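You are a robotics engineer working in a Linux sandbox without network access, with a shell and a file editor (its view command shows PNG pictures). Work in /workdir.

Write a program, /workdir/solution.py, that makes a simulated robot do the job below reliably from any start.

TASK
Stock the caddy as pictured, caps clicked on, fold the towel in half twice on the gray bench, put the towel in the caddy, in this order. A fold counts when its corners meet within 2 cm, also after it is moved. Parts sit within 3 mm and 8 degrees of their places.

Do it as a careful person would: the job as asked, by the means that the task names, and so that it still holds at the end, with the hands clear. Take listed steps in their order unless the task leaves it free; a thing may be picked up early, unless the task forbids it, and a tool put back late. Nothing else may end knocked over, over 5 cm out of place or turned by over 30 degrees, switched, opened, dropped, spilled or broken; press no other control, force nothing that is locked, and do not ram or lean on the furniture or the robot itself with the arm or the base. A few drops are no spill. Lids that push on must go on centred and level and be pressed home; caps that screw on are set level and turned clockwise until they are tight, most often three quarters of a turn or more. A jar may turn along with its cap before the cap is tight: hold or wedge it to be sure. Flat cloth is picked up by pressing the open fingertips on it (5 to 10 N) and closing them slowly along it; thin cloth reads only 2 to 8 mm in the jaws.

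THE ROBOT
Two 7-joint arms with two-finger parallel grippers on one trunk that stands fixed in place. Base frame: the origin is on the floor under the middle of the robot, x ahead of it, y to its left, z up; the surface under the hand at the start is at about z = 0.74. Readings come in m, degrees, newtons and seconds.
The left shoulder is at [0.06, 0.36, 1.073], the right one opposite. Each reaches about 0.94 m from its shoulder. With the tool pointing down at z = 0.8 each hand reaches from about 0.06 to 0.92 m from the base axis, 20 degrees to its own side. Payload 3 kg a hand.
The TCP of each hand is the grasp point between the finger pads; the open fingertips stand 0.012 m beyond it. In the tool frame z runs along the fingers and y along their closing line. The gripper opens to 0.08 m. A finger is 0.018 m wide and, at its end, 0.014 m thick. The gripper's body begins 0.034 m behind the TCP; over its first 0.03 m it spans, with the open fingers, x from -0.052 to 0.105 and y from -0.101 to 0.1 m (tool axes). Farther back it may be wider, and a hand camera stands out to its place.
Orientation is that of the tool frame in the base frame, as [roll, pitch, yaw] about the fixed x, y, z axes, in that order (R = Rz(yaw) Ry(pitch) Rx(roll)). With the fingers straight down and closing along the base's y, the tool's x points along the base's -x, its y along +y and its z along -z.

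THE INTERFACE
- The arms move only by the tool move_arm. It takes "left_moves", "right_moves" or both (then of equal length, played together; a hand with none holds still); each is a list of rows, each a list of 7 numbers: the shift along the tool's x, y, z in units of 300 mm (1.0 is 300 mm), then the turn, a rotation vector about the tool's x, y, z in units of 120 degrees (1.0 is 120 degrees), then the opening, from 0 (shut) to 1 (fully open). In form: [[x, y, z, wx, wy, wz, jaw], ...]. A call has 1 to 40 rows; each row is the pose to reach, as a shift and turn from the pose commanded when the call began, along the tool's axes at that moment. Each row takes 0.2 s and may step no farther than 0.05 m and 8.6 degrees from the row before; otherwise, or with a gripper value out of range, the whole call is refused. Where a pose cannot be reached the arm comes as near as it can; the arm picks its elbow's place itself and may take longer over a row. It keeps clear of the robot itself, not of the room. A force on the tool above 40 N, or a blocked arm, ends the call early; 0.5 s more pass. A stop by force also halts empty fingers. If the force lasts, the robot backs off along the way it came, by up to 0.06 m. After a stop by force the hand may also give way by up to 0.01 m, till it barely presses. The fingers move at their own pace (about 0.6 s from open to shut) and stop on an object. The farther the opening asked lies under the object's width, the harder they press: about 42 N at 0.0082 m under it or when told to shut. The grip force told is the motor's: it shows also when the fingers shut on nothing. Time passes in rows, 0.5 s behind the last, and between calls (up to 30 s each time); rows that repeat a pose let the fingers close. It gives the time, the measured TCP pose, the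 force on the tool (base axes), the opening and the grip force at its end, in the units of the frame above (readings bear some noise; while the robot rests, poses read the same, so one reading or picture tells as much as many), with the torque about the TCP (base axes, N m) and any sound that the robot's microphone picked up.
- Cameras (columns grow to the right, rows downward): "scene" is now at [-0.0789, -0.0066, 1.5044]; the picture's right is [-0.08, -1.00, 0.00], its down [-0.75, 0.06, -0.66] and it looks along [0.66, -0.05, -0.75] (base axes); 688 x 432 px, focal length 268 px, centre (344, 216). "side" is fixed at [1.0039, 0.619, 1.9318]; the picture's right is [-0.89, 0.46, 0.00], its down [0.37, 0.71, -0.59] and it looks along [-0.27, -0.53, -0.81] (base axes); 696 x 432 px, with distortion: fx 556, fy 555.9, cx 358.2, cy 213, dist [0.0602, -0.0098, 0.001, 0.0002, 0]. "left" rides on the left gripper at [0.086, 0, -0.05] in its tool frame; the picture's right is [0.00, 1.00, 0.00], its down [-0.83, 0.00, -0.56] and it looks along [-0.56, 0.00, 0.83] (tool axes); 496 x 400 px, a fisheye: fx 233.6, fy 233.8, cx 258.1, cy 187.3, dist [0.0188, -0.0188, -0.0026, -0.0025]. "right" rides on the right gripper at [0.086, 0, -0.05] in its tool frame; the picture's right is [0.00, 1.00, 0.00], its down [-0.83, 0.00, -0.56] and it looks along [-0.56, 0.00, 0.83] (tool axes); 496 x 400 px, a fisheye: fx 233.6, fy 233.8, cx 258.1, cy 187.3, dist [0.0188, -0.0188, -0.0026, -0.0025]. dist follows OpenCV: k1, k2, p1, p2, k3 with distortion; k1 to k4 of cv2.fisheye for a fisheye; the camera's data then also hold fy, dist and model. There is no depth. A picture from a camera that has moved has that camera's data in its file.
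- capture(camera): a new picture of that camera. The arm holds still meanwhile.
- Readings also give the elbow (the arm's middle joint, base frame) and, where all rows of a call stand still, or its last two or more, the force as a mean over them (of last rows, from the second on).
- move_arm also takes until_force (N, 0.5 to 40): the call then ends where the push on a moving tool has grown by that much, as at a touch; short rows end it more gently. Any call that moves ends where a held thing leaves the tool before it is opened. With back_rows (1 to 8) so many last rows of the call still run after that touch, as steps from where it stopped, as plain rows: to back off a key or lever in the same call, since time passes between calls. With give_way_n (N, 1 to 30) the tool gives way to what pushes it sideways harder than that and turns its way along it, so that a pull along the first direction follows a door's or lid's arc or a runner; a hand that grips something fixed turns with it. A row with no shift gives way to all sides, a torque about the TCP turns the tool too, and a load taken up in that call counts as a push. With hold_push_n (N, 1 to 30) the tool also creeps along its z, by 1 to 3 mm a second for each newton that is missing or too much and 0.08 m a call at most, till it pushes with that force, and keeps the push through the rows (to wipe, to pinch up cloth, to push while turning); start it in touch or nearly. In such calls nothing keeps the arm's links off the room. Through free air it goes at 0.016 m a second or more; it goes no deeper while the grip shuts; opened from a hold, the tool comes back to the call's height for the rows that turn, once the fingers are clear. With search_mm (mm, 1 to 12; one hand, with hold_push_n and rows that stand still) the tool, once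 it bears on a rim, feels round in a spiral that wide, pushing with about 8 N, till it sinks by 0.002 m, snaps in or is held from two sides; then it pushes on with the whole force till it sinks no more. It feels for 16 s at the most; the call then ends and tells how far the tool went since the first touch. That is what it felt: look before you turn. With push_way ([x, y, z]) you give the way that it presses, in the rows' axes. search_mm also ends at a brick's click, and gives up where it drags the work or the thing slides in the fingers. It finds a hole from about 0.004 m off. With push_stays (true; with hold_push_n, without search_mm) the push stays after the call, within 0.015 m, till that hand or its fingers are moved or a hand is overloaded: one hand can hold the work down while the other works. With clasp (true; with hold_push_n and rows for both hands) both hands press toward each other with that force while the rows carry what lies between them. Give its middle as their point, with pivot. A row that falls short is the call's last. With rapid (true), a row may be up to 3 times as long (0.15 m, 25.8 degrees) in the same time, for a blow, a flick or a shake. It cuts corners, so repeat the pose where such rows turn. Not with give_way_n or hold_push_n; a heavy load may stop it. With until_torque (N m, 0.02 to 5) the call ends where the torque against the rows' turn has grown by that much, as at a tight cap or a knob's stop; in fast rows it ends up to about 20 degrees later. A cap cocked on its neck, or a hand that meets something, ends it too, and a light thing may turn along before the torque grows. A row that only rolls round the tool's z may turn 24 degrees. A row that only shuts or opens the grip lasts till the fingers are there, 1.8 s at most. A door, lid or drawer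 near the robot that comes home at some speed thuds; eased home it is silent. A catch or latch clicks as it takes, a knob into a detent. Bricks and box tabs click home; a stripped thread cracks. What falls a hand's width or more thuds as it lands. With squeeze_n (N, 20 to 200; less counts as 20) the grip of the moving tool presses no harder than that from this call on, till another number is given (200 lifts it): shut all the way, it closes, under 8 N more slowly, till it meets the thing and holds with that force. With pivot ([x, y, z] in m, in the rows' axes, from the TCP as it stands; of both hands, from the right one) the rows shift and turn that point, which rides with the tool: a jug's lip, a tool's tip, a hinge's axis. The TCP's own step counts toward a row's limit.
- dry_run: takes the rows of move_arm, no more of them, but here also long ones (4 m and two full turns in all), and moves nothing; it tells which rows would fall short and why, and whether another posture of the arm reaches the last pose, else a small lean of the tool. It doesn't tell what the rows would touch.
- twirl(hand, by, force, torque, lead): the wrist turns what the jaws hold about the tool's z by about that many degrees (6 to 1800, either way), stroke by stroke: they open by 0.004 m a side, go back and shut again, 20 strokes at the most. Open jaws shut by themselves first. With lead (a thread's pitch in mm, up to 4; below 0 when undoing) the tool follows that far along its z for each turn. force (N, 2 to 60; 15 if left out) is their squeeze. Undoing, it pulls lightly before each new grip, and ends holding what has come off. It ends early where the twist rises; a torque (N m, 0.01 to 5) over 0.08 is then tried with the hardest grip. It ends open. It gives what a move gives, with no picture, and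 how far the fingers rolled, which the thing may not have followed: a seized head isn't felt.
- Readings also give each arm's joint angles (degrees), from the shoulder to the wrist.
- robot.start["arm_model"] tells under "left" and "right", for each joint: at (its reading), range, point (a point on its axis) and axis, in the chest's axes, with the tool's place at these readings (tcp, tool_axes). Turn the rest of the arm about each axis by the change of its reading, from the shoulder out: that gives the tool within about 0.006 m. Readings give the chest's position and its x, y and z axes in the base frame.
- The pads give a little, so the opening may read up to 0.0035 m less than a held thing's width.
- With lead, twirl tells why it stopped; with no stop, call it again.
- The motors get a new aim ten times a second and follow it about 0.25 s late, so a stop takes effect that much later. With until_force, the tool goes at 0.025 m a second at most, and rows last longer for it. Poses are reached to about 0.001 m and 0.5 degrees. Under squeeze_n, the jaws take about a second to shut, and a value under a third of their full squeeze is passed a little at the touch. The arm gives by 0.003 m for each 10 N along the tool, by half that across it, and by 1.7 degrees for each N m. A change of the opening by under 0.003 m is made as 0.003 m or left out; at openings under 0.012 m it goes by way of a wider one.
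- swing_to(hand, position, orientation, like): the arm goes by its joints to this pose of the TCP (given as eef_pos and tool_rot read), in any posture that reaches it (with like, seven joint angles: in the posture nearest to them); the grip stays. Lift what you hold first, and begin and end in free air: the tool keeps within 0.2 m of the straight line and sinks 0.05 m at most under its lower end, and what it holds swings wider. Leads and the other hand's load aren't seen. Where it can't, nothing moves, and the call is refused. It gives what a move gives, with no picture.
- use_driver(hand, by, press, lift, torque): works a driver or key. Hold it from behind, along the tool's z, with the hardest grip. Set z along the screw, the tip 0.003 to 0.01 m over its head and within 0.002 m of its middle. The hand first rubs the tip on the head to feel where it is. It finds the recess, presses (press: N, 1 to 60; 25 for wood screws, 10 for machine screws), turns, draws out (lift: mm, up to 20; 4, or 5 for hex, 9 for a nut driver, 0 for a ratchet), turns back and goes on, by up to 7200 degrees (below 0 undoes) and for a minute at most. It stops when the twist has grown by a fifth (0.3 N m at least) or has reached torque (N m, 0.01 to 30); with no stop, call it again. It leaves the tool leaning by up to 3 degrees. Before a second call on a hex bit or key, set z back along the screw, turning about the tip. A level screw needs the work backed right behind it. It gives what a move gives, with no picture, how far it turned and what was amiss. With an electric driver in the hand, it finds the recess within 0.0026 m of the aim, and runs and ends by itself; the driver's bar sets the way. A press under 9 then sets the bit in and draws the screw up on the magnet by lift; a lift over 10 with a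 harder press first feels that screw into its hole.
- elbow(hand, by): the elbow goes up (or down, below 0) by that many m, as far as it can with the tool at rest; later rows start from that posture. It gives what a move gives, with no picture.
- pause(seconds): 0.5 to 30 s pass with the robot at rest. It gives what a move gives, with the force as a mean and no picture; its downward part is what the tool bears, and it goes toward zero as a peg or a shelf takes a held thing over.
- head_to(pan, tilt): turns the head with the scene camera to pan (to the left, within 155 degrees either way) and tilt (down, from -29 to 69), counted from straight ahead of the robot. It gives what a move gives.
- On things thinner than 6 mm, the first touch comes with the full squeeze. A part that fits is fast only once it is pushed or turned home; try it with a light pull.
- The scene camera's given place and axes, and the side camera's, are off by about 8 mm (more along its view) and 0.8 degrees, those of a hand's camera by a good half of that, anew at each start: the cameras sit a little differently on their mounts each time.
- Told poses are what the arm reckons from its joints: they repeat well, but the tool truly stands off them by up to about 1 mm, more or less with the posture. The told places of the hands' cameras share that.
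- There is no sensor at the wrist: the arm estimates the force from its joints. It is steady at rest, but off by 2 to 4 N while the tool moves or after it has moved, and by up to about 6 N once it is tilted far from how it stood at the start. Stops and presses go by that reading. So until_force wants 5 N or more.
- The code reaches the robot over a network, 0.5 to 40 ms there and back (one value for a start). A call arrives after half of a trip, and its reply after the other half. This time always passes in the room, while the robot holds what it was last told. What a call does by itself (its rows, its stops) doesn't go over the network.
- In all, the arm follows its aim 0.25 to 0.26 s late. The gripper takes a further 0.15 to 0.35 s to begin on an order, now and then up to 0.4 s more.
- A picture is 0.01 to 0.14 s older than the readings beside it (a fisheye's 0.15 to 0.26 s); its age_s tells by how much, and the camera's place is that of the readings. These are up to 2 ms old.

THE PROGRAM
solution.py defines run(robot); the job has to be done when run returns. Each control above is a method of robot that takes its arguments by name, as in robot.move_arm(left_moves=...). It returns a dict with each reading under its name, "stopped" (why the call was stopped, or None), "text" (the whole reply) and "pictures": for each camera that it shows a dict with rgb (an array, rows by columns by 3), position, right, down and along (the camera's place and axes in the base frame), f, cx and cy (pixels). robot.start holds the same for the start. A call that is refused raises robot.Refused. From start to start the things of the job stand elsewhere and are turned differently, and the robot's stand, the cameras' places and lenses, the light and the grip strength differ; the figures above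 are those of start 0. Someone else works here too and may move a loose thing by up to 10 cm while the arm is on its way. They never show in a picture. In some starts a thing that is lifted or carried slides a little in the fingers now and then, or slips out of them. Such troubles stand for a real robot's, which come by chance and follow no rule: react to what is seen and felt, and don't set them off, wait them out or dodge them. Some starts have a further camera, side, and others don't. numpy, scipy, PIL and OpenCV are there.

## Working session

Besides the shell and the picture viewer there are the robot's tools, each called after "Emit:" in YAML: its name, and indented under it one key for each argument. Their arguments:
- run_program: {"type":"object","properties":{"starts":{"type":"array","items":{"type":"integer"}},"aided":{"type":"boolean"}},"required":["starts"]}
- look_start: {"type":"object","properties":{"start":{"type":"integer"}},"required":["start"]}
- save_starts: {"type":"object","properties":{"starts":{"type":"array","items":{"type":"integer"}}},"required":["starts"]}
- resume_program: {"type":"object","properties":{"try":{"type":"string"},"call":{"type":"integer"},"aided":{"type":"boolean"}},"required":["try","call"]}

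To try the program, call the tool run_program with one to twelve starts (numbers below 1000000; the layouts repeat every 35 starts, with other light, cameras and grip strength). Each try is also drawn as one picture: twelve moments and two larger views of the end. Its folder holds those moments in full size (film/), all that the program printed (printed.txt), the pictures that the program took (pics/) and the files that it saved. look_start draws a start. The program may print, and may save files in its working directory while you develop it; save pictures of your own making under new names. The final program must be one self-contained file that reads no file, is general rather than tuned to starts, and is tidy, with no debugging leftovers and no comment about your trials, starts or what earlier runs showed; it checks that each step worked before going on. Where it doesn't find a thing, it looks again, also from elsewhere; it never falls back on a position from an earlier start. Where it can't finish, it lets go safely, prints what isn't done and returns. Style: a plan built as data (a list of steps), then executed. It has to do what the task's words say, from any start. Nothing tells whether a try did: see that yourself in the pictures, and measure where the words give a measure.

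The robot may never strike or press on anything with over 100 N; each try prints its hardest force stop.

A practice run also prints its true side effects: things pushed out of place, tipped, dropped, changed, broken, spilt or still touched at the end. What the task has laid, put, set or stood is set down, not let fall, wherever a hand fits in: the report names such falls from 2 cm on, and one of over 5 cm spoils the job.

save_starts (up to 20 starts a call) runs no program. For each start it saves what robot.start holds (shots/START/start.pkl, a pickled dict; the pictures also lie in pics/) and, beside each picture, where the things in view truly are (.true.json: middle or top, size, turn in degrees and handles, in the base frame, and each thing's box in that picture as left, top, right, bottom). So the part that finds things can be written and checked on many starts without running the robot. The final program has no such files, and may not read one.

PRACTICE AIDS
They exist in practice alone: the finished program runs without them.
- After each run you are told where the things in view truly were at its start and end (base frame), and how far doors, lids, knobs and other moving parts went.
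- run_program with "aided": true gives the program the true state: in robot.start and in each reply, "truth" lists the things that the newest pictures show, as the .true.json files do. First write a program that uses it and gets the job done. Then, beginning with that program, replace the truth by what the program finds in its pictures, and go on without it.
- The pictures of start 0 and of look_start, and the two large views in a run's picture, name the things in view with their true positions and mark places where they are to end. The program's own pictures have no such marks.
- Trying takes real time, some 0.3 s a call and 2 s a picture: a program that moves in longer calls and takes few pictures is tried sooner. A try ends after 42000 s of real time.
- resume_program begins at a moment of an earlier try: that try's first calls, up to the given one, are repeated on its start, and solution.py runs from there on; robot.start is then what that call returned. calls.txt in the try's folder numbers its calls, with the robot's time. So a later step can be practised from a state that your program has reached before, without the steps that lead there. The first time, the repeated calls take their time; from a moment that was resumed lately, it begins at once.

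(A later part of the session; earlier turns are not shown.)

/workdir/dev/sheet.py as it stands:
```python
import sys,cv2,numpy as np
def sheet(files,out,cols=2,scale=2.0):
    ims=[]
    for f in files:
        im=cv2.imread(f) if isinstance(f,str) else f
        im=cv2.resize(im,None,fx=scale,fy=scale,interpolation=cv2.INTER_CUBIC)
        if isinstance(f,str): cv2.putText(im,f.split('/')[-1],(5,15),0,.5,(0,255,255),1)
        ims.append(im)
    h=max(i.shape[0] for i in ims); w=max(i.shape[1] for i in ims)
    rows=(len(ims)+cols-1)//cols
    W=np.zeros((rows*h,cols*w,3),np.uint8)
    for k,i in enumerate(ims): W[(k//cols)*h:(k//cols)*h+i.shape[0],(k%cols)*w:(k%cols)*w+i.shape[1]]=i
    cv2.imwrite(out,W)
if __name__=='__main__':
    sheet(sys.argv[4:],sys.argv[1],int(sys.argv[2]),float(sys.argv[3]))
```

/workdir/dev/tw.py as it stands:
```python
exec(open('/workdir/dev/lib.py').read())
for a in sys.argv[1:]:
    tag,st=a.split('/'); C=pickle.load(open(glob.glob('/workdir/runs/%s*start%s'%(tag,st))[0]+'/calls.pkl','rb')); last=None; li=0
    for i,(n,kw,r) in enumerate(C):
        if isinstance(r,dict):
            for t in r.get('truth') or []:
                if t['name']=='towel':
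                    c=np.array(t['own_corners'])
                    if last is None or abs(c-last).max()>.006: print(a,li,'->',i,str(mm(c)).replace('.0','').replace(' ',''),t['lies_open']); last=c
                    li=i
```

```bash
cd /workdir && cat src/g_cloth.py
```

```text
# ---------------------------------------------------------------- the towel

SHEET, STRIP, PACKET = (0.342, 0.342), (0.346, 0.166), (0.172, 0.168)
HOLD = 0.136
ONE_LAYER, TWO_LAYERS = 0.0012, 0.003


class Outline:
    """The towel from above; its corners are the near right, far right, far left and near left one along a way."""

    def __init__(self, rim, way):
        angle = cv2.minAreaRect(rim[:, :2].astype(np.float32))[2]
        along = heading(bearing(way) + wrap(angle - bearing(way), 90))
        diagonals = [a * along + b * right_of(along) for a, b in ((-1, 1), (1, 1), (1, -1), (-1, -1))]
        self.rim, self.along = rim, along
        self.corners = np.array([rim[np.argsort(rim @ diagonal)[-3:]].mean(0) for diagonal in diagonals])
        self.middle = self.corners.mean(0)
        self.sides = np.roll(self.corners, -1, 0) - self.corners
        self.spine = level(self.sides[1] - self.sides[3])

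    def off(self, points):
        """How far each point lies from the outline's straight sides."""
        return abs(np.max([(points - corner) @ right_of(unit(side)) for corner, side in zip(self.corners, self.sides)], 0))

    def misfit(self, size):
        """How far the towel is from a rectangle of that length and width."""
        return max(abs(norm(self.sides) - np.tile(size, 2)).max(), np.percentile(self.off(self.rim), 98))

    def fits(self, size):
        return self.misfit(size) < 0.028


def over(point, z, camera, lean=(0, 0, 0)):
    """Fingers down over a point, the camera toward one side, the wrist leaning by lean (degrees, as a vector)."""
    return pose(at_height(point, z), turn(np.cross(Z, lean), 1) @ down(bearing(-camera)))


def right_of(way):
    return np.cross(way, Z)


def by_hand(pairs):
    return {hand: [pair[hand] for pair in pairs] for hand in pairs[0]}


def on_spine(middle, z, along, lean=0):
    """Both hands on the line of the first fold, the left one ahead, their wrists leaning to its left."""
    return {hand: over(middle + SIDE[hand] * HOLD * along, z, SIDE[hand] * along, -lean * right_of(along)) for hand in HANDS}


def swinging(sheet, middle, along, share):
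    """The hands on their way with the hanging towel, from over where it lay to where laying begins."""
    way = heading(bearing(sheet.spine) + share * (bearing(along) - bearing(sheet.spine)))
    point = sheet.middle + share * (middle + 0.11 * right_of(along) - sheet.middle)
    return on_spine(point, 0.935 - 0.01 * share, way, 35 * share ** 2)


def laying(middle, along, share):
    """The hands on their way as they draw the hanging towel out into a strip with that middle."""
    sunk = min(share / 0.81, 1)
    return on_spine(middle + (0.11 - 0.19 * share) * right_of(along), 0.925 - 0.15 * sunk, along, 35 - 20 * sunk)


def across_strip(edge, z, along, lean=0, apart=0.0, left_higher=0.0):
    """Both hands across the strip from a point of its open edge, their wrists leaning along it."""
    out = right_of(along)
    return {"right": over(edge - (0.024 - apart) * out, z, out, lean * along),
            "left": over(edge - (0.121 + apart) * out - 0.0075 * along, z + left_higher, -out, lean * along - 18 * out)}


def second_fold(near, far):
    """The hands' poses, stage by stage, for laying the strip's open far corner on the near one."""
    along = level(far - near)
    start, end = far - 0.047 * along, near + 0.054 * along + 0.007 * right_of(along)
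    return {
        "hover": [across_strip(far - 0.05 * along, 0.9, along, 3, apart=0.05)],
        "descend": [across_strip(far - 0.0195 * along, z, along, 3, apart) for z, apart in ((0.84, 0.015), (0.77, 0))],
        "carry": [across_strip(start + (end - start) * (1 - np.cos(np.pi * s)) / 2,
                               0.755 + 0.017 * s + 0.35 * norm(end - start) * np.sin(np.pi * s), along, -10 * s)
                  for s in np.linspace(0, 1, 17)[1:]],
        "open": [across_strip(end - 0.025 * s * along, 0.772, along, 10 * s - 10) for s in np.linspace(0, 1, 7)],
        "sweep": [across_strip(end - (0.025 + 0.05 * s) * along, 0.772 - 0.008 * min(2 * s, 1), along,
                               left_higher=0.01 * min(2 * s, 1)) for s in np.linspace(0, 1, 8)[1:]],
        "leave": [across_strip(end + ahead * along, z, along, apart=apart)
                  for ahead, z, apart in ((-0.075, 0.78, 0), (-0.04, 0.8, 0), (0.03, 0.84, 0.01), (0.12, 0.9, 0.05))]}


class Folder(Stocker):
    """Folds the towel and lays it in the caddy."""

    def __init__(self, robot):
        super().__init__(robot)
        self.cloth = None
        self.bites = itertools.count(0.012, 0.007)

    def see_towel(self, height=0.002):
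        """Takes the towel's outline from two sides, at about that height over the bench."""
        near, way = (self.scene.middle, X) if self.cloth is None else (self.cloth.middle, self.cloth.along)
        for yaws in (45, 135), (0, 90, 170):
            views = [self.unhidden(self.look_at("right", at_height(near, BENCH), yaw, 22, 0.3)) for yaw in yaws]
            rim = np.vstack([view.on_plane(view.outline("orange")[0], BENCH + height) for view in views])
            if len(rim) > 200:
                self.cloth = Outline(rim, way)
                if norm((self.cloth.middle - near)[:2]) < 0.05:
                    return self.cloth
                near = self.cloth.middle
        raise Trouble("the towel is not in sight")

    def expect(self, middle, along):
        self.cloth.middle, self.cloth.along = middle, along

    def approach(self, goals, jaw, slack):
        """Brings the hands over the towel and makes sure that it still lies where it was seen, within the slack."""
        self.go(goals, jaw)
        view = self.unhidden(self.body.look("right"))
        rim = view.on_plane(view.outline("orange")[0], self.cloth.middle[2])
        if len(rim) < 20 or np.percentile(self.cloth.off(rim[norm(rim - view.eye) < 0.3]), 80) > slack:
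            raise Trouble("the towel is not where it was")

    def run(self, pairs, step):
        """Takes the hands through the poses; where an arm falls a little short, they go on with the next."""
        while pairs:
            stopped = self.body.move(by_hand(pairs), step=step)
            gaps = [max(norm((self.body.tcp(hand) - goal)[:3, 3]) for hand, goal in pair.items()) for pair in pairs]
            if stopped or min(gaps) > 0.035:
                raise Trouble(stopped or "the hands fall short")
            pairs = pairs[np.argmin(gaps) + 1:]

    def touch_down(self, hand):
        """Lowers the fingertips onto the towel; a touch that is felt too high up has to be felt again."""
        for _ in range(4):
            tool = self.body.tcp(hand)
            if not self.body.move({hand: shifted(tool, (BENCH + 0.002 - tool[2, 3]) * Z)}, step=0.002, until_force=5):
                break
            tip = self.body.tcp(hand)[:3, 3]
            if tip[2] - self.scene.ground(tip) < 0.0195 or tool[2, 3] - tip[2] < 0.002:
                return
        raise Trouble(f"the {hand} hand does not feel the towel")

    def pinch(self, hands, force, drift=np.zeros(3)):
        """Shuts the fingers slowly along the cloth; with a drift, one finger stays put and the other comes that way."""
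        body = self.body
        opening = body.jaw[hands[0]]
        jaws = [*np.linspace(opening, 0.012, 12)[1:], 0, 0, 0, 0]
        ways = [drift * (opening - max(jaw, 0.003)) / 2 for jaw in [opening] + jaws[:-1]]
        paths = {hand: [shifted(body.tcp(hand), way) for way in ways] for hand in hands}
        if body.play(paths, jaws, hold_push_n=force, squeeze_n=200):
            body.move({hand: pose(at_height(path[-1][:3, 3], body.tcp(hand)[2, 3]), path[-1][:3, :3])
                       for hand, path in paths.items()}, jaw=0, rows=4, hold_push_n=force)

    def check_pinch(self, hands, least):
        if min(self.body.width(hand) for hand in hands) < least:
            raise Trouble("the towel is not in the grip")

    def press(self, hand, tool, force, jaw, rows):
        """Presses the fingertips on the towel, straight under the tool's pose."""
        self.make_way(hand)
        self.go({hand: tool}, jaw)
        self.touch_down(hand)
        self.body.move({hand: self.body.tcp(hand)}, rows=rows, hold_push_n=force)

    def slide(self, start, goal, angle, jaw, stances):
        """Slides the towel under the fingertips from a point to the goal, and turns it by the angle.

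        Each stance is a hand, and by how many degrees its wrist may lean toward the shoulder."""
        body, scene, options = self.body, self.scene, []
        for hand, lean in stances:
            inward = level(body.arms[hand].base - start)
            paths = np.array([[over(start + (goal - start) * s, BENCH + 0.018, heading(yaw + angle * s), lean * inward)
                               for s in np.linspace(0, 1, 5)] for yaw in range(0, 360, 10)])
            room, q = scene.room(hand, paths.reshape(-1, 4, 4))
            whole = abs(np.diff(q[:, 6].reshape(-1, 5))).max(1) < 2
            gap = gap_to(hand_parts(0, OPEN)[3:], paths.reshape(-1, 4, 4), scene.obstacles())
            ease = np.minimum(room, 1500 * gap).reshape(-1, 5).min(1) - 100 * ~whole - lean / 2
            options.append((ease.max(), hand, paths[ease.argmax()]))
        _, hand, path = max(options, key=lambda option: option[0])
        self.press(hand, shifted(path[0], 0.03 * Z), 5.5, jaw, 3)
        body.move({hand: shifted(path[-1], (body.tcp(hand) - path[-1])[2, 3] * Z)},
                  rows=max(10, abs(angle) / 5), step=0.01, hold_push_n=5.5)
        body.shift([hand], 0.07 * Z, step=0.015)

    def slide_packet(self, goal, angle):
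        self.slide(self.cloth.middle, goal, angle, OPEN, [("right", 0)])
        self.expect(goal, turn(Z, angle) @ self.cloth.along)

    def spread(self):
        """Draws the towel out by its corners till it lies flat, about where it lay at first."""
        diagonals = np.array([(-1, -1, 0), (1, -1, 0), (1, 1, 0), (-1, 1, 0)])
        for slack in np.linspace(0.007, 0.018, 9):
            sheet = self.see_towel()
            ways = (self.scene.middle + diagonals * SHEET[0] / 2 - sheet.corners) * (1, 1, 0)
            flat = norm(sheet.sides).min() > SHEET[0] - slack and sheet.misfit(SHEET) < 0.009 + slack
            if flat and norm(ways).max() < 0.05 and ways[:, 0].max() < 0.03:
                return sheet
            corner = np.argmax(np.sum(ways * diagonals, 1))
            start = sheet.corners[corner] + 0.045 * level(sheet.middle - sheet.corners[corner])
            self.slide(start, start + ways[corner] + 0.003 * diagonals[corner], 0, 0, itertools.product(HANDS, (0, 20)))
        raise Trouble("the towel does not lie flat")

    def strip_place(self):
        """Where the strip is best laid, and along which way, for both folds to be in reach and clear of everything."""
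        scene, sheet = self.scene, self.cloth
        options = [(scene.middle + (x, y, 0), heading(angle)) for angle in range(-5, 36, 5)
                   for x in np.arange(-0.07, 0.041, 0.01) for y in np.arange(-0.02, 0.101, 0.02)]
        points = scene.obstacles()
        feet, tall = spatial.cKDTree(points[:, :2]), points[:, 2] > BOARD_TOP + 0.002

        def first_fold(middle, along):
            return [swinging(sheet, middle, along, share) for share in (0.75, 1)] + [laying(middle, along, 1.15)]

        def can_fold_again(edge, along):
            stages = second_fold(edge - 0.175 * along, edge + 0.175 * along)
            return self.body.could_follow(by_hand(stages["hover"] + stages["descend"] + stages["carry"][1::2]
                                                  + stages["sweep"][-1:] + stages["leave"]))

        pairs, costs = [], []
        for middle, along in options:
            out = right_of(along)
            pairs += first_fold(middle, along) + [across_strip(middle + 0.083 * out + ahead * along, 0.76, along, lean)
                                                  for ahead, lean in ((0.16, 3), (-0.12, -10), (-0.205, 0))]
            swept = np.array([middle + a * along + b * out for a in (-0.175, 0.175) for b in (-0.085, 0.085, 0.125)])
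            overhang = scene.middle[0] - 0.208 - swept[:2, 0]
            costs.append(ramp(feet.query(swept[:, :2])[0].min(), 0.035, 0.01) + 5 * (scene.ground(swept).max() > BENCH + 0.005)
                         + ramp(overhang[0], 0, 0.04) + 5 * ramp(overhang[1], -0.02, 0) + abs(bearing(along) - 5) / 40)
        for hand, tools in by_hand(pairs).items():
            tools = np.array(tools)
            gaps = [gap_to(hand_parts(0, 0.075), tools, points[part]) for part in (tall, ~tall)]
            room, behind, gap, low_gap = np.reshape([scene.room(hand, tools)[0], scene.leaflet_room(tools), *gaps],
                                                    (4, len(options), -1)).min(2)
            costs = costs + (2 * ramp(room, 20, 0) ** 2 + np.maximum(-room, 0) / 5 + 10 * ramp(gap, 0.025, 0) ** 2
                             + 5 * ramp(low_gap, 0.012, 0.004) + np.maximum(0.012 - behind, 0) * 500)
        for errors in [(0, 0, 0), (-0.012, -0.012, 0), (0.008, -0.012, 0)], [(0, 0, 0)]:
            for middle, along in (options[i] for i in np.argsort(costs)[:50]):
                if (all(can_fold_again(middle + 0.083 * right_of(along) + error, along) for error in errors) and self.body.could_follow(
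                        by_hand([on_spine(sheet.middle, BENCH + 0.015, sheet.spine)] + first_fold(middle, along)))):
                    return middle, along
        return options[np.argmin(costs)]

    def fold_once(self):
        """Lifts the towel by its middle line, so that it hangs in half, and draws it out into a strip."""
        if self.cloth is not None and self.cloth.fits(STRIP):
            return
        sheet = self.spread()
        for hand in HANDS:
            self.park(hand)
        middle, along = self.strip_place()
        self.approach(on_spine(sheet.middle, BENCH + 0.1, sheet.spine), 0.045, 0.015)
        self.run([on_spine(sheet.middle, BENCH + 0.022, sheet.spine)], 0.02)
        for hand in HANDS:
            self.touch_down(hand)
        self.pinch(HANDS, 6)
        self.check_pinch(HANDS, ONE_LAYER)
        self.run([swinging(sheet, middle, along, 0)], 0.02)
        self.check_pinch(HANDS, ONE_LAYER)
        self.run([swinging(sheet, middle, along, s) for s in np.linspace(0, 1, 9)[1:]], 0.02)
        self.expect(middle, along)
        self.run([laying(middle, along, s) for s in np.linspace(0, 1, 13)[1:]], 0.025)
        self.body.play(by_hand([laying(middle, along, s) for s in np.linspace(1, 1.16, 7)[1:]]), np.linspace(0, OPEN, 7)[1:])
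        self.run([on_spine(middle - 0.12 * right_of(along), 0.855, along)], 0.02)
        if not self.see_towel(0.004).fits(STRIP):
            raise Trouble("the towel is not folded in half")

    def creep(self, corner, along):
        """How far the strip's end by this corner has moved along since the outline was taken."""
        view, ends = self.body.look("right"), []
        for rim in self.cloth.rim, view.on_plane(view.outline("orange")[0], self.cloth.middle[2]):
            ahead, inward = (rim - corner) @ along, (corner - rim) @ right_of(along)
            ends.append(ahead[(abs(ahead) < 0.03) & (abs(inward - 0.02) < 0.015)])
        return np.median(ends[1]) - np.median(ends[0]) if min(map(len, ends)) > 5 else 0.0

    def fold_again(self):
        """Pinches up the strip's far end with both hands and lays it on the near end."""
        body, strip = self.body, self.cloth
        if strip.fits(PACKET):
            return
        if not strip.fits(STRIP):
            raise Trouble("the towel does not lie folded in half")
        near, far = strip.corners[:2]
        along, stages = level(far - near), second_fold(near, far)
        for hand in HANDS:
            self.park(hand)
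        self.approach(stages["hover"][0], 0.058, 0.02)
        self.run(stages["descend"], 0.03)
        self.note_('=before')
        for hand in HANDS:
            self.touch_down(hand)
        self.pinch(HANDS, 10, -along)
        self.note_('pinch')
        self.check_pinch(HANDS, TWO_LAYERS)
        self.run(stages["carry"][:10], 0.02)
        near = near + along * self.creep(near, along)
        self.note_('mid')
        stages = second_fold(near, far)
        self.run(stages["carry"][10:], 0.02)
        self.expect(near + 0.085 * (along - right_of(along)), along)
        self.note_('held')
        body.play(by_hand(stages["open"]), [*np.linspace(0, 0.05, 7)[1:], 0.05])
        self.note_('open')
        body.play(by_hand(stages["sweep"]), [0.05] * len(stages["sweep"]))
        self.run(stages["leave"], 0.03)
        self.note_('swept')
        if not self.see_towel(0.007).fits(PACKET):
            raise Trouble("the towel is not folded in four")

    def smooth(self):
        """Strokes the top layer out toward the open corner, and presses that flat."""
        corner, along = self.cloth.corners[0], self.cloth.along
        out = right_of(along)
        self.make_way("right")
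        self.go({"right": over(corner + 0.11 * along - 0.025 * out, BENCH + 0.045, out)}, 0)
        for z in 0.762, 0.7595:
            self.run([{"right": over(corner + ahead * along - 0.025 * out, height, out)}
                      for ahead, height in ((0.11, 0.785), (0.1, z), (0.0, z), (0.0, 0.785))], 0.012)
            self.note_('iron')
        self.press("right", over(corner + 0.01 * along - 0.016 * out, BENCH + 0.045, out), 10, 0, 5)
        self.body.shift(["right"], 0.06 * Z, step=0.02)
        self.note_('flap')

    def bay(self):
        """The middle of the caddy's bay, and the caddy's way ahead and to the right."""
        ahead = level(self.scene.caddy.place[:3, 0])
        return apply(self.scene.caddy.place, BAY), ahead, right_of(ahead)

    def in_bay(self):
        return np.all(abs(apply(inverse(self.scene.caddy.place), self.cloth.corners) - BAY)[:, :2] < BAY_SIZE / 2)

    def line_up(self):
        """Slides the folded towel next to the caddy, with its closed corner ahead."""
        self.find_caddy()
        bay, _, inward = self.bay()
        for attempt in range(3):
            goal = bay - 0.26 * inward
            angle = 60 - (bearing(self.cloth.corners[2] - self.cloth.middle) - bearing(inward) + 60) % 360
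            if norm((self.cloth.middle - goal)[:2]) < 0.02 and abs(angle) < 12:
                return
            self.slide_packet(goal, angle)
            self.see_towel(0.006)
            self.note_('slid')
        raise Trouble("the towel does not slide to the caddy")

    def draw_in(self):
        """Draws the folded towel by its closed corner over the caddy's rim; each new try takes more of the corner."""
        body, rim = self.body, self.cloth.rim
        bay, ahead, inward = self.bay()
        if norm((self.cloth.middle - bay)[:2]) < 0.05:
            return
        depth = (rim - bay) @ inward
        chord = (rim[abs(depth - depth.max() + 0.02) < 0.004] - bay) @ ahead
        line = bay + ahead * (chord.min() + chord.max()) / 2
        grip = line + (np.sort(depth)[-3] - next(self.bites)) * inward
        self.approach({"right": over(grip, BENCH + 0.08, inward)}, OPEN, 0.04)
        self.run([{"right": over(grip, BENCH + 0.035, inward)}], 0.02)
        self.touch_down("right")
        body.play({"right": [shifted(body.tcp("right"), 0.0008 * Z)] * 12}, [*np.linspace(OPEN, 0.012, 8), 0, 0, 0, 0], squeeze_n=200)
        self.check_pinch(["right"], ONE_LAYER)
        self.note_('grip')
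        last = bay + 0.08 * inward + 0.04 * ahead
        path = [(grip + 0.015 * inward, 0.795, 0), (line - 0.03 * inward, 0.795, 10),
                (0.4 * (line - 0.03 * inward) + 0.6 * last, 0.795, 20)]
        path = [stage for stage in path if (stage[0] - grip) @ inward > 0] + [(last, 0.772, 20)]
        self.run([{"right": over(point, z, turn(Z, yaw) @ inward, 15 * turn(Z, yaw) @ inward)} for point, z, yaw in path], 0.012)
        self.note_('in')
        body.move({"right": body.tcp("right")}, jaw=0.06, rows=4)
        body.move({"right": over(last, 0.86, turn(Z, 20) @ inward)}, step=0.015)
        self.expect(bay, turn(Z, 20) @ self.cloth.along)
        self.see_towel(0.014)
        self.note_('rel')
        if norm((self.cloth.middle - bay)[:2]) > 0.05:
            raise Trouble("the towel has not come along")

    def square_up(self):
        """Turns and slides the towel till it lies flat within the bay."""
        bay, ahead, _ = self.bay()
        self.slide_packet(bay, wrap(bearing(ahead) - bearing(self.cloth.along) - 15, 90) + 15)
        self.see_towel(0.012)
        self.note_('END')
        if not (self.cloth.fits(PACKET) and self.in_bay()):
            raise Trouble("the towel does not lie folded in the bay")

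    def free_hands(self):
        """Lays down any cloth in the fingers, too."""
        body = self.body
        hands = [hand for hand in HANDS if self.cloth is not None and body.jaw[hand] < 0.01]
        if hands:
            body.shift(hands, Z * min(BENCH + 0.04 - min(body.tcp(hand)[2, 3] for hand in hands), 0), step=0.01)
            body.shift(hands, np.zeros(3), jaw=0.058, rows=4)
        super().free_hands()

    def look_again(self):
        if self.cloth is None:
            super().look_again()
        else:
            self.see_towel(0.005)

    def note_(self, tag):
        pass
```

```bash
cd /workdir && cat dev/spy.py && cat dev/tr.py && cat dev/pics.py && cat dev/replay.py && ls runs | tail -30
```

```text
# ---- dev harness
import pickle, time, traceback, os, builtins, sys
np.set_printoptions(precision=4,suppress=True,linewidth=200)
_f=open('log.txt','w')
def log(*a):
    _f.write(' '.join(map(str,a))+'\n'); _f.flush()
def mm(v): return np.round(np.array(v)*1000,1).tolist()
def start_no():
    try: return int(os.getcwd().split('start')[-1].split('_')[0])
    except Exception: return -1
def _strip(r):
    r=dict(r)
    if r.get('pictures'): r['pictures']={k:{**{a:b for a,b in p.items() if a!='rgb'},'png':cv2.imencode('.png',np.asarray(p['rgb']))[1]} for k,p in r['pictures'].items()}
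    return r
class Spy:
    def __init__(s,robot):
        s.r=robot; s.start=robot.start; s.Refused=robot.Refused; s.calls=[('start',{},_strip(robot.start))]; s.truth=robot.start.get('truth')
    def __getattr__(s,name):
        def f(**kw):
            try: r=getattr(s.r,name)(**kw)
            except s.Refused as e:
                s.calls.append((name,kw,str(e))); log('  #%d REFUSED'%(len(s.calls)-1),name,str(e)[:200]); raise
            s.calls.append((name,kw,_strip(r)))
            if r.get('truth'): s.truth=r['truth']
            ex=[l for l in r['text'].split('\n') if l and not l.startswith(('time','left_','right_','chest','head','truth')) and 'joints allow' not in l and not l.startswith('stops so far')] if name not in('capture','dry_run') else []
            if ex: log('  #%d t%.0f'%(len(s.calls)-1,r.get('time',0)),name,' | '.join(ex).replace('the commanded pose now lies on the row\'s line, as far along as the tool got','').replace('the force on the tool changed by as much as was asked','TOUCH').replace('; the commanded pose is now the measured one','')[:260])
            return r
        return f
    def save(s): pickle.dump(s.calls,open('calls.pkl','wb'))
TRUE={'polish bottle':'polish bottle','cleaner bottle':'cleaner bottle','red block':'red buffing block','blue block':'blue buffing block','first cap':'black bottle cap','second cap':'black bottle cap','caddy':'caddy','board':'care goods board','tub':'towel tub','towel':'towel'}
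SPY=[]
def truth_of(name,p):
    T=[t for t in (SPY[0].truth or []) if t['name']==TRUE[name] and 'centre' in t]
    return min(T,key=lambda t:norm(np.array(t['centre'])-p)) if T else None
def err(name,P):
    if P is None: return name+' None'
    t=truth_of(name,P[:3,3])
    if t is None: return name+' (no truth)'
    return '%s e%s t%.0f/%s'%(name,str(mm(P[:3,3]-t['centre'])).replace(' ',''),tilt_of(P),t.get('tilt'))+(' y%.0f'%wrap(bearing(P[:3,0])-t['yaw']+90) if 'bottle' in name and tilt_of(P)<20 else '')
_refine=refine; LAST=[]
def refine(shape,colour,views,guess,slack,*a,**k):
    P,q=_refine(shape,colour,views,guess,slack,*a,**k); LAST[:]=[P,q,guess]
    caller=sys._getframe(1).f_code.co_name
    if caller in('pick','insert','check_seat','press_cap','follow_caddy'):
        name={'yellow':'polish bottle','green':'cleaner bottle','red':'red block','blue':'blue block','black':'first cap','white':'caddy'}[colour]
        log('    #%d'%(len(SPY[0].calls)-1),caller,'q%.2f'%q,'d'+str(mm(P[:3,3]-guess[:3,3])).replace(' ',''),'%.1f°'%angle_between(P,guess),err(name,P))
    return P,q
def after(cls,name,fn):
    f=getattr(cls,name)
    def g(self,*a,**k):
        r=f(self,*a,**k); fn(self,r,*a,**k); return r
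    g.real=name; setattr(cls,name,g)
def now(j): return '#%d t%.0f'%(len(SPY[0].calls)-1,j.body.reply['time'])
after(Lookout,'survey',lambda j,r:log(now(j),'SURVEY',' | '.join(err(t.name,t.place)+('±%d'%t.doubt if t.kind is BOTTLE else '') for t in j.scene.goods+[j.scene.caddy,j.scene.tub])))
after(Lookout,'look_around',lambda j,r,t,h:log(now(j),'  around',err(t.name,t.place),'±%d'%t.doubt))
after(Stocker,'next_carry',lambda j,r,t,s,bold:log(now(j),'PLAN',r[0].thing.name,r[0].hand,'LAST' if r[1].__name__=='<lambda>' else r[1].__name__,'lean %.0f>%.0f'%(180-tilt_of(r[0].thing.place@r[0].reach),180-tilt_of(r[0].goal@r[0].grasp)),'goal tilt %.0f'%tilt_of(r[0].goal),'open %.0f'%((r[0].opening-r[0].width)*1000),'at',mm(r[0].grasp[:3,3])))
after(Stocker,'let_go',lambda j,r:log(now(j),'  let go'))
_inf=in_fingers
def in_fingers(shape,view,guess):
    P,q=_inf(shape,view,guess); name=JOB[0].held.thing.name
    log('    #%d'%(len(SPY[0].calls)-1),'grip g%.2f'%q,'d'+str(mm((P[:3,3]-guess[:3,3])@view.tool[:3,:3])).replace(' ',''),'%.1f°'%angle_between(P,guess),'guess',err(name,guess).split(' ',2)[2],'w',view.opening)
    return P,q
JOB=[]; LIMIT=[800]
_fi=Stocker.feel_in
def feel_in(j,home,depth):
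    n=len(SPY[0].calls); r=_fi(j,home,depth); k=sum(c[1].get('until_force')==6 for c in SPY[0].calls[n:]); p=sum('hold_push_n' in c[1] for c in SPY[0].calls[n:])
    if k>1 or p or not r: log(now(j),'PROBES',k,'push',p,r,'high %.1f'%((j.body.tcp('right')[2,3]-home[2,3])*1000))
    return r
Stocker.feel_in=feel_in
_lt=label_turn
def label_turn(P,v):
    r=_lt(P,v)
    if sys._getframe(1).f_code.co_name=='check_seat': log('    LABEL',r if r is None else '%.1f'%r,'true',[t['yaw']+90 for t in SPY[0].truth or [] if 'bottle' in t['name'] and 'cap' not in t['name'] and norm(np.array(t['centre'])-P[:3,3])<.02])
    return r
after(Lookout,'__init__',lambda j,r,rb:JOB.append(j))
_run=run
_print=print
def print(*a): _print(*a); log(now(JOB[0]),'TROUBLE' if a[0]!='Done.' else '',*a)
def _lim(j,r):
    if len(SPY[0].calls)>LIMIT[0]: raise RuntimeError('dev limit')
after(Stocker,'look_again',_lim)
def corners_true():
    t=[t for t in (SPY[0].r.capture(camera='scene').get('truth') or []) if t['name']=='towel']
    if not t and 'side' in SPY[0].start['pictures']: t=[t for t in (SPY[0].r.capture(camera='side').get('truth') or []) if t['name']=='towel']
    if not t: t=[t for t in (SPY[0].r.capture(camera='right').get('truth') or []) if t['name']=='towel']
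    return np.array(t[0]['own_corners']) if t else None
REC=[]
REF=[]
def note_(j,tag):
    if not SPY[0].truth: return
    w=','.join('%.1f'%(j.body.width(h)*1000) for h in HANDS if j.body.width(h)<.02)
    if tag in SKIP: return REC.append(tag+' w'+w)
    C=corners_true()
    if C is None: return REC.append(tag+'?')
    u=j.cloth.along; e=right_of(u); d=lambda i:'%.0f,%.0f'%((C[i]-C[1])@u*1000,(C[i]-C[1])@e*1000)
    if tag[0]=='=': REF[:]=[C[1]]; return
    b='b%.0f,%.0f '%((C[1]-REF[0])@u*1000,(C[1]-REF[0])@e*1000) if tag in('pinch','held','open','swept','mid') else ''
    if tag in('pinch','held','mid'): return REC.append('%s[%sw%s]'%(tag,b,w))
    mx=max(norm(C[i]-C[k]) for i,k in itertools.combinations(range(4),2))
    REC.append('%s[%s%s %s %s z%.0f,%.0f M%.0f]'%(tag,b,d(0),d(3),d(2),*((C[[0,3],2]-C[1,2])*1000),mx*1000))
SKIP={'grip','in'}
Folder.note_=note_
def saw(j,c,h=0):
    t=[t for t in SPY[0].truth or [] if t['name']=='towel']; s=''
    if t:
        C=np.array(t[0]['own_corners']); s=' '.join('%.0f,%.0f'%tuple((p-C[norm(C-p).argmin()])[:2]*1000) for p in c.corners if norm(C-p).min()<.03)
    log(now(j),'  towel',mm(norm(np.roll(c.corners,-1,0)-c.corners)),'misfit %.0f'%(1000*min(c.misfit(z) for z in(SHEET,STRIP,PACKET))),'dir %.0f'%bearing(c.along),s)
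after(Folder,'see_towel',saw)
after(Folder,'strip_place',lambda j,r:REC.append('strip%s@%.0f'%(mm((r[0]-j.scene.middle)[:2]),bearing(r[1]))))
after(Folder,'creep',lambda j,r,*a:REC.append('creep%.0f'%(r*1000)))
def f1(j,r):
    if not SPY[0].truth: return
    C=corners_true(); u=j.cloth.along; e=right_of(u); REC.append('f1[%s]'%' '.join('%.0f,%.0f'%((C[a]-C[b])@u*1000,(C[a]-C[b])@e*1000) for a,b in((3,0),(2,1))))
after(Folder,'fold_once',f1)
PLAN=[(w,getattr(Folder,f.__name__ if f.__name__!='g' else f.real),*a) for w,f,*a in PLAN]
LAY={22:(.47,-.27),32:(.47,-.22),8:(.47,-.17),28:(.47,-.17),13:(.47,-.12),18:(.47,-.12),33:(.47,-.07),12:(.52,-.27),24:(.52,-.27),1:(.52,-.22),6:(.52,-.22),16:(.52,-.22),31:(.52,-.22),17:(.52,-.12),21:(.52,-.07),30:(.52,-.07),23:(.57,-.27),25:(.57,-.27),4:(.57,-.22),19:(.57,-.22),26:(.57,-.22),27:(.57,-.22),2:(.57,-.17),5:(.57,-.17),9:(.57,-.17),10:(.57,-.17),14:(.57,-.17),20:(.57,-.07),7:(.62,-.12),11:(.62,-.12),15:(.62,-.12),3:(.67,-.17),34:(.67,-.17),0:(.67,-.12),29:(.67,-.07)}
def resumed(r,no,first):
    w=Folder(r); S=w.scene; S.middle=np.array([*LAY[no%35],BENCH]); S.towel.place=pose(S.middle+.001*Z,UPRIGHT)
    S.caddy.place=pose(S.middle+(-.018,-.33,.012),UPRIGHT)
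    for t,b in zip(S.goods,(None,None,S.goods[0],S.goods[1],None,None)):
        t.place=w.seat_of(t,b); t.seat=inverse(S.caddy.place)@t.place
    for h in HANDS: w.body.rise(h,.93)
    w.survey(); k=[s[0] for s in PLAN].index(first)
    undone=list(itertools.dropwhile(lambda step:carry_out(w,*step),PLAN[k:])); print('Not done' if undone else 'Done.')
import sys,pickle,numpy as np,glob
np.set_printoptions(precision=4,suppress=True,linewidth=220)
run=glob.glob('/workdir/runs/%s*start%s'%tuple(sys.argv[1].split('/')))[0]
C=pickle.load(open(run+'/calls.pkl','rb')); a,b=map(int,sys.argv[2:4]); name=sys.argv[4] if len(sys.argv)>4 else None
for i,(n,kw,r) in enumerate(C):
    if not a<=i<=b: continue
    if not isinstance(r,dict): print(i,n,r); continue
    hs=[h for h in('left','right') if h+'_moves' in kw]
    o={k:v for k,v in kw.items() if not k.endswith('moves')}
    s=''
    for h in hs: s+=' %s n%d %s %s F%s w%.4f g%.0f'%(h[0],len(kw[h+'_moves']),r[h+'_eef_pos'],r[h+'_tool_rot'],r[h+'_force'],r[h+'_gripper_width'],r[h+'_gripper_force'])
    if n=='capture' and name: s+=' '.join(str((t['centre'],t['yaw'],t['tilt'])) for t in r.get('truth') or [] if name in t['name'] and 'centre' in t and 'yaw' in t)
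    print(i,'t%.1f'%r.get('time',0),n if n!='move_arm' else '',o or '',s.replace(', ',','),(r.get('stopped') or '')[:70])
import sys,pickle,glob,cv2
sys.path.insert(0,'/workdir/dev')
from sheet import sheet
cols,scale=int(sys.argv[1]),float(sys.argv[2]); ims=[]
for a in sys.argv[3:]:
    tag,st,nos=a.split('/'); run=glob.glob('/workdir/runs/%s*start%s'%(tag,st))[0]; C=pickle.load(open(run+'/calls.pkl','rb'))
    if '-' in nos: lo,hi=map(int,nos.split('-')); N=[i for i in range(lo,min(hi+1,len(C))) if C[i][0]=='capture']
    else: N=map(int,nos.split(','))
    for i in N:
        for p in C[i][2]['pictures'].values():
            im=cv2.imdecode(p['png'],1)[...,::-1].copy(); cv2.putText(im,'%s#%d'%(st,i),(3,14),0,.5,(0,255,255),1); ims.append(im)
sheet(ims,'/workdir/dev/a.png',cols,scale)
exec(open('/workdir/dev/lib.py').read())
class Stop(Exception): pass
class Replay:
    class Refused(Exception): pass
    def __init__(s,run,upto):
        s.C=pickle.load(open(glob.glob('/workdir/runs/%s*start%s'%tuple(run.split('/')))[0]+'/calls.pkl','rb')); s.i=0; s.upto=upto; s.start=s.un(s.C[0][2])
    def un(s,r):
        r=dict(r)
        if r.get('pictures'): r['pictures']={k:{**p,'rgb':cv2.imdecode(p['png'],1)} for k,p in r['pictures'].items()}
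        return r
    def __getattr__(s,name):
        def f(**kw):
            s.i+=1
            if s.i>s.upto: raise Stop()
            n,k,r=s.C[s.i]
            if n!=name: print('DIVERGED',s.i,n,name); raise Stop()
            if not isinstance(r,dict): raise s.Refused(r)
            return s.un(r)
        return f
def replay(run,upto):
    r=Replay(run,upto); w=Folder(r)
    try: list(itertools.dropwhile(lambda step: carry_out(w,*step),PLAN))
    except Stop: pass
    return w,r
060_start2
060_start20
060_start4
060_start5
060_start6
060_start9
061_start1051
061_start1057
061_start1068
061_start1069
061_start1071
061_start1076
061_start1077
061_start1079
061_start1080
061_start1081
061_start1082
061_start1083
062_start1085
062_start1086
062_start1087
062_start1088
062_start1093
062_start1098
062_start1107
062_start1110
062_start1114
062_start1115
062_start1118
062_start1119
```

```bash
cd /workdir && python3 dev/tr.py 062/1119 455 503 | cut -c1-230
```

```text
455 t792.0    l n7 [0.3872,-0.1555,0.7744] [180.0,18.3,120.6] F[3.0,2.2,0.6] w0.0496 g0 r n7 [0.443,-0.2356,0.764] [180.0,-0.1,-59.6] F[0.2,-0.2,-0.4] w0.0502 g0 
456 t794.6    l n10 [0.5298,-0.0137,0.8997] [-179.9,17.8,120.5] F[0.9,0.5,0.0] w0.0496 g0 r n10 [0.636,-0.18,0.9003] [-179.9,0.4,-59.6] F[-0.8,0.1,-0.7] w0.0502 g0 
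457 t799.0    l n17 [0.3802,0.4996,1.0501] [179.9,0.0,119.9] F[-0.2,-1.3,-0.9] w0.0797 g0 
458 t803.0    r n14 [0.5279,-0.0949,0.9609] [-179.5,-22.2,-135.2] F[-1.0,0.6,2.1] w0.0800 g0 
459 t804.1 pause {'seconds': 0.5}  
460 t0.0 capture {'camera': 'right'}  
461 t808.0    r n16 [0.4714,-0.0945,0.961] [-179.9,-21.9,-45.0] F[-0.2,0.2,1.8] w0.0800 g0 
462 t809.0 pause {'seconds': 0.5}  
463 t0.0 capture {'camera': 'right'}  
464 t812.7    r n11 [0.5564,-0.1752,0.7847] [-180.0,0.1,-63.6] F[-1.5,0.1,0.8] w0.0000 g20 
465 t816.2    r n15 [0.4568,-0.2247,0.7854] [-180.0,0.0,-63.5] F[-1.5,-1.1,-0.4] w0.0000 g20 
466 t821.8    r n25 [0.4575,-0.2249,0.7844] [-179.9,0.0,-63.5] F[0.2,-0.4,0.1] w0.0000 g20 
467 t823.4    r n5 [0.4713,-0.2276,0.7858] [-179.9,0.0,-64.0] F[-1.4,1.4,-1.2] w0.0000 g20 
468 t826.8  {'until_force': 5}  r n22 [0.4709,-0.2277,0.7609] [-179.9,0.0,-64.0] F[-0.6,2.8,-0.3] w0.0000 g21 stopped in row 14 (right hand): the force on the tool changed by as mu
469 t828.6  {'until_force': 5}  r n10 [0.4707,-0.2277,0.7526] [-179.9,0.0,-64.0] F[-1.2,-0.5,0.6] w0.0000 g20 stopped in row 6 (right hand): the force on the tool changed by as muc
470 t830.2  {'hold_push_n': 10}  r n5 [0.4709,-0.2276,0.7526] [-179.9,0.0,-64.0] F[-3.5,-1.4,9.3] w0.0000 g21 
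471 t831.3    r n3 [0.4708,-0.2277,0.8091] [-179.9,0.0,-63.9] F[-1.0,-0.4,-1.6] w0.0000 g20 
472 t834.5    r n12 [0.6032,-0.503,0.9596] [179.9,-9.9,-89.8] F[-1.1,-0.3,-0.6] w0.0800 g0 
473 t835.6 pause {'seconds': 0.5}  
474 t0.0 capture {'camera': 'right'}  
475 t839.5    r n16 [0.6014,-0.5013,0.9582] [-179.6,-10.1,-180.0] F[0.3,0.4,1.2] w0.0800 g0 
476 t840.5 pause {'seconds': 0.5}  
477 t0.0 capture {'camera': 'right'}  
478 t847.2    r n26 [0.6035,-0.5022,0.9593] [-179.8,-9.8,-20.1] F[-1.4,-0.8,0.1] w0.0800 g0 
479 t848.3 pause {'seconds': 0.5}  
480 t0.0 capture {'camera': 'right'}  
481 t853.8    r n18 [0.5062,-0.1334,0.7869] [-179.9,0.0,-70.2] F[0.6,0.8,-0.9] w0.0800 g0 
482 t858.3  {'until_force': 5}  r n23 [0.506,-0.1337,0.7527] [-179.9,0.0,-70.2] F[-0.7,0.6,0.6] w0.0800 g0 stopped in row 20 (right hand): the force on the tool changed by as mu
483 t859.5  {'hold_push_n': 5.5}  r n3 [0.5061,-0.1337,0.7527] [-180.0,0.0,-70.2] F[-1.9,-0.4,5.9] w0.0800 g0 
484 t864.2  {'hold_push_n': 5.5}  r n34 [0.6058,-0.1957,0.7526] [179.9,-0.4,-165.7] F[-0.2,0.3,0.3] w0.0800 g0 stopped in row 21 (right hand): the force on the tool passed its limit
485 t865.7    r n5 [0.6061,-0.1957,0.8221] [179.8,-0.4,-165.6] F[-0.7,0.4,0.0] w0.0800 g0 
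486 t868.0    r n8 [0.7087,-0.2113,0.9622] [180.0,-22.1,-135.1] F[0.9,0.9,0.2] w0.0800 g0 
487 t869.0 pause {'seconds': 0.5}  
488 t0.0 capture {'camera': 'right'}  
489 t872.9    r n16 [0.6531,-0.2121,0.9613] [180.0,-22.2,-44.7] F[0.0,1.9,-0.2] w0.0800 g0 
490 t874.0 pause {'seconds': 0.5}  
491 t0.0 capture {'camera': 'right'}  
492 t879.1    r n22 [0.7208,-0.2405,0.9609] [-179.9,-22.0,-180.0] F[-1.6,2.4,1.2] w0.0800 g0 
493 t880.2 pause {'seconds': 0.5}  
494 t0.0 capture {'camera': 'right'}  
495 t884.1    r n16 [0.6812,-0.1998,0.9617] [179.9,-21.8,-90.2] F[-0.3,0.9,0.4] w0.0800 g0 
496 t885.1 pause {'seconds': 0.5}  
497 t0.0 capture {'camera': 'right'}  
498 t888.7    r n14 [0.6415,-0.2328,0.961] [179.9,-22.1,-9.9] F[-1.2,0.6,0.1] w0.0800 g0 
499 t889.7 pause {'seconds': 0.5}  
500 t0.0 capture {'camera': 'right'}  
501 t894.4    r n20 [0.7088,-0.2111,0.9612] [180.0,-22.0,-135.0] F[-1.0,1.0,1.1] w0.0800 g0 
502 t895.5 pause {'seconds': 0.5}  
503 t0.0 capture {'camera': 'right'}  
```

```bash
cd /workdir && python3 dev/pics.py 3 0.8 062/1119/460,463,474,488,491,494 && python3 dev/tw.py 062/1119 | tail -22 | cut -c1-220; grep -n "towel \[" runs/062_start1119/log.txt | tail; ls runs/062_start1119 runs/062_start1119/film
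```

```text
062/1119 0 -> 0 [[494,10,741],[492,-333,741],[833,-343,741],[834,1,741]] 1.0
062/1119 357 -> 358 [[507,17,741],[491,-326,741],[832,-336,741],[822,8,741]] 1.0
062/1119 358 -> 359 [[500,16,741],[491,-327,741],[832,-336,741],[827,7,741]] 1.0
062/1119 405 -> 406 [[507,1,741],[505,-342,741],[846,-349,741],[842,-5,741]] 1.0
062/1119 428 -> 429 [[526,-1,741],[528,-344,741],[826,-350,741],[821,-6,741]] 0.9
062/1119 429 -> 430 [[668,0,765],[678,-341,767],[680,-349,766],[669,-9,768]] 0.08
062/1119 430 -> 431 [[813,-111,760],[514,-275,761],[512,-293,766],[813,-130,767]] 0.1
062/1119 431 -> 432 [[787,-62,741],[491,-235,741],[486,-245,742],[782,-69,743]] 0.52
062/1119 432 -> 433 [[779,-60,741],[481,-228,741],[475,-237,742],[774,-67,743]] 0.54
062/1119 448 -> 449 [[747,-71,741],[483,-230,741],[477,-239,742],[748,-64,756]] 0.48
062/1119 449 -> 450 [[599,-157,830],[477,-234,741],[472,-243,742],[595,-152,842]] 0.31
062/1119 452 -> 453 [[531,-201,764],[478,-234,741],[472,-243,742],[527,-196,776]] 0.27
062/1119 453 -> 454 [[479,-235,760],[477,-234,741],[471,-243,742],[479,-239,763]] 0.28
062/1119 454 -> 455 [[473,-239,749],[477,-234,741],[471,-243,742],[469,-247,749]] 0.28
062/1119 455 -> 456 [[475,-238,755],[477,-234,741],[471,-243,742],[469,-247,751]] 0.28
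062/1119 465 -> 466 [[390,-147,253],[483,-255,374],[476,-197,282],[408,-144,235]] 0.2
062/1119 466 -> 467 [[335,-119,1],[529,-294,1],[518,-190,1],[358,-130,1]] 0.32
109:#402 t677   towel [339.2, 340.3, 325.7, 339.6] misfit 16 dir -2 1,2 -1,2 -1,-1 1,-2
111:#413 t702   towel [338.8, 340.3, 335.0, 341.3] misfit 11 dir -1 1,0 -0,3 -0,-1 1,-1
114:#441 t760   towel [348.7, 164.5, 318.5, 152.3] misfit 27 dir 30 1,1 -3,1
117:#463 t809   towel [171.0, 176.3, 157.3, 164.0] misfit 15 dir 26 -0,0
runs/062_start1119:
calls.pkl
calls.txt
film
film.png
log.txt
pics
printed.txt
solution.py

runs/062_start1119/film:
00_0s.png
01_51s.png
02_87s.png
03_154s.png
04_220s.png
05_346s.png
06_482s.png
07_711s.png
08_772s.png
09_790s.png
10_822s.png
11_969s.png
```

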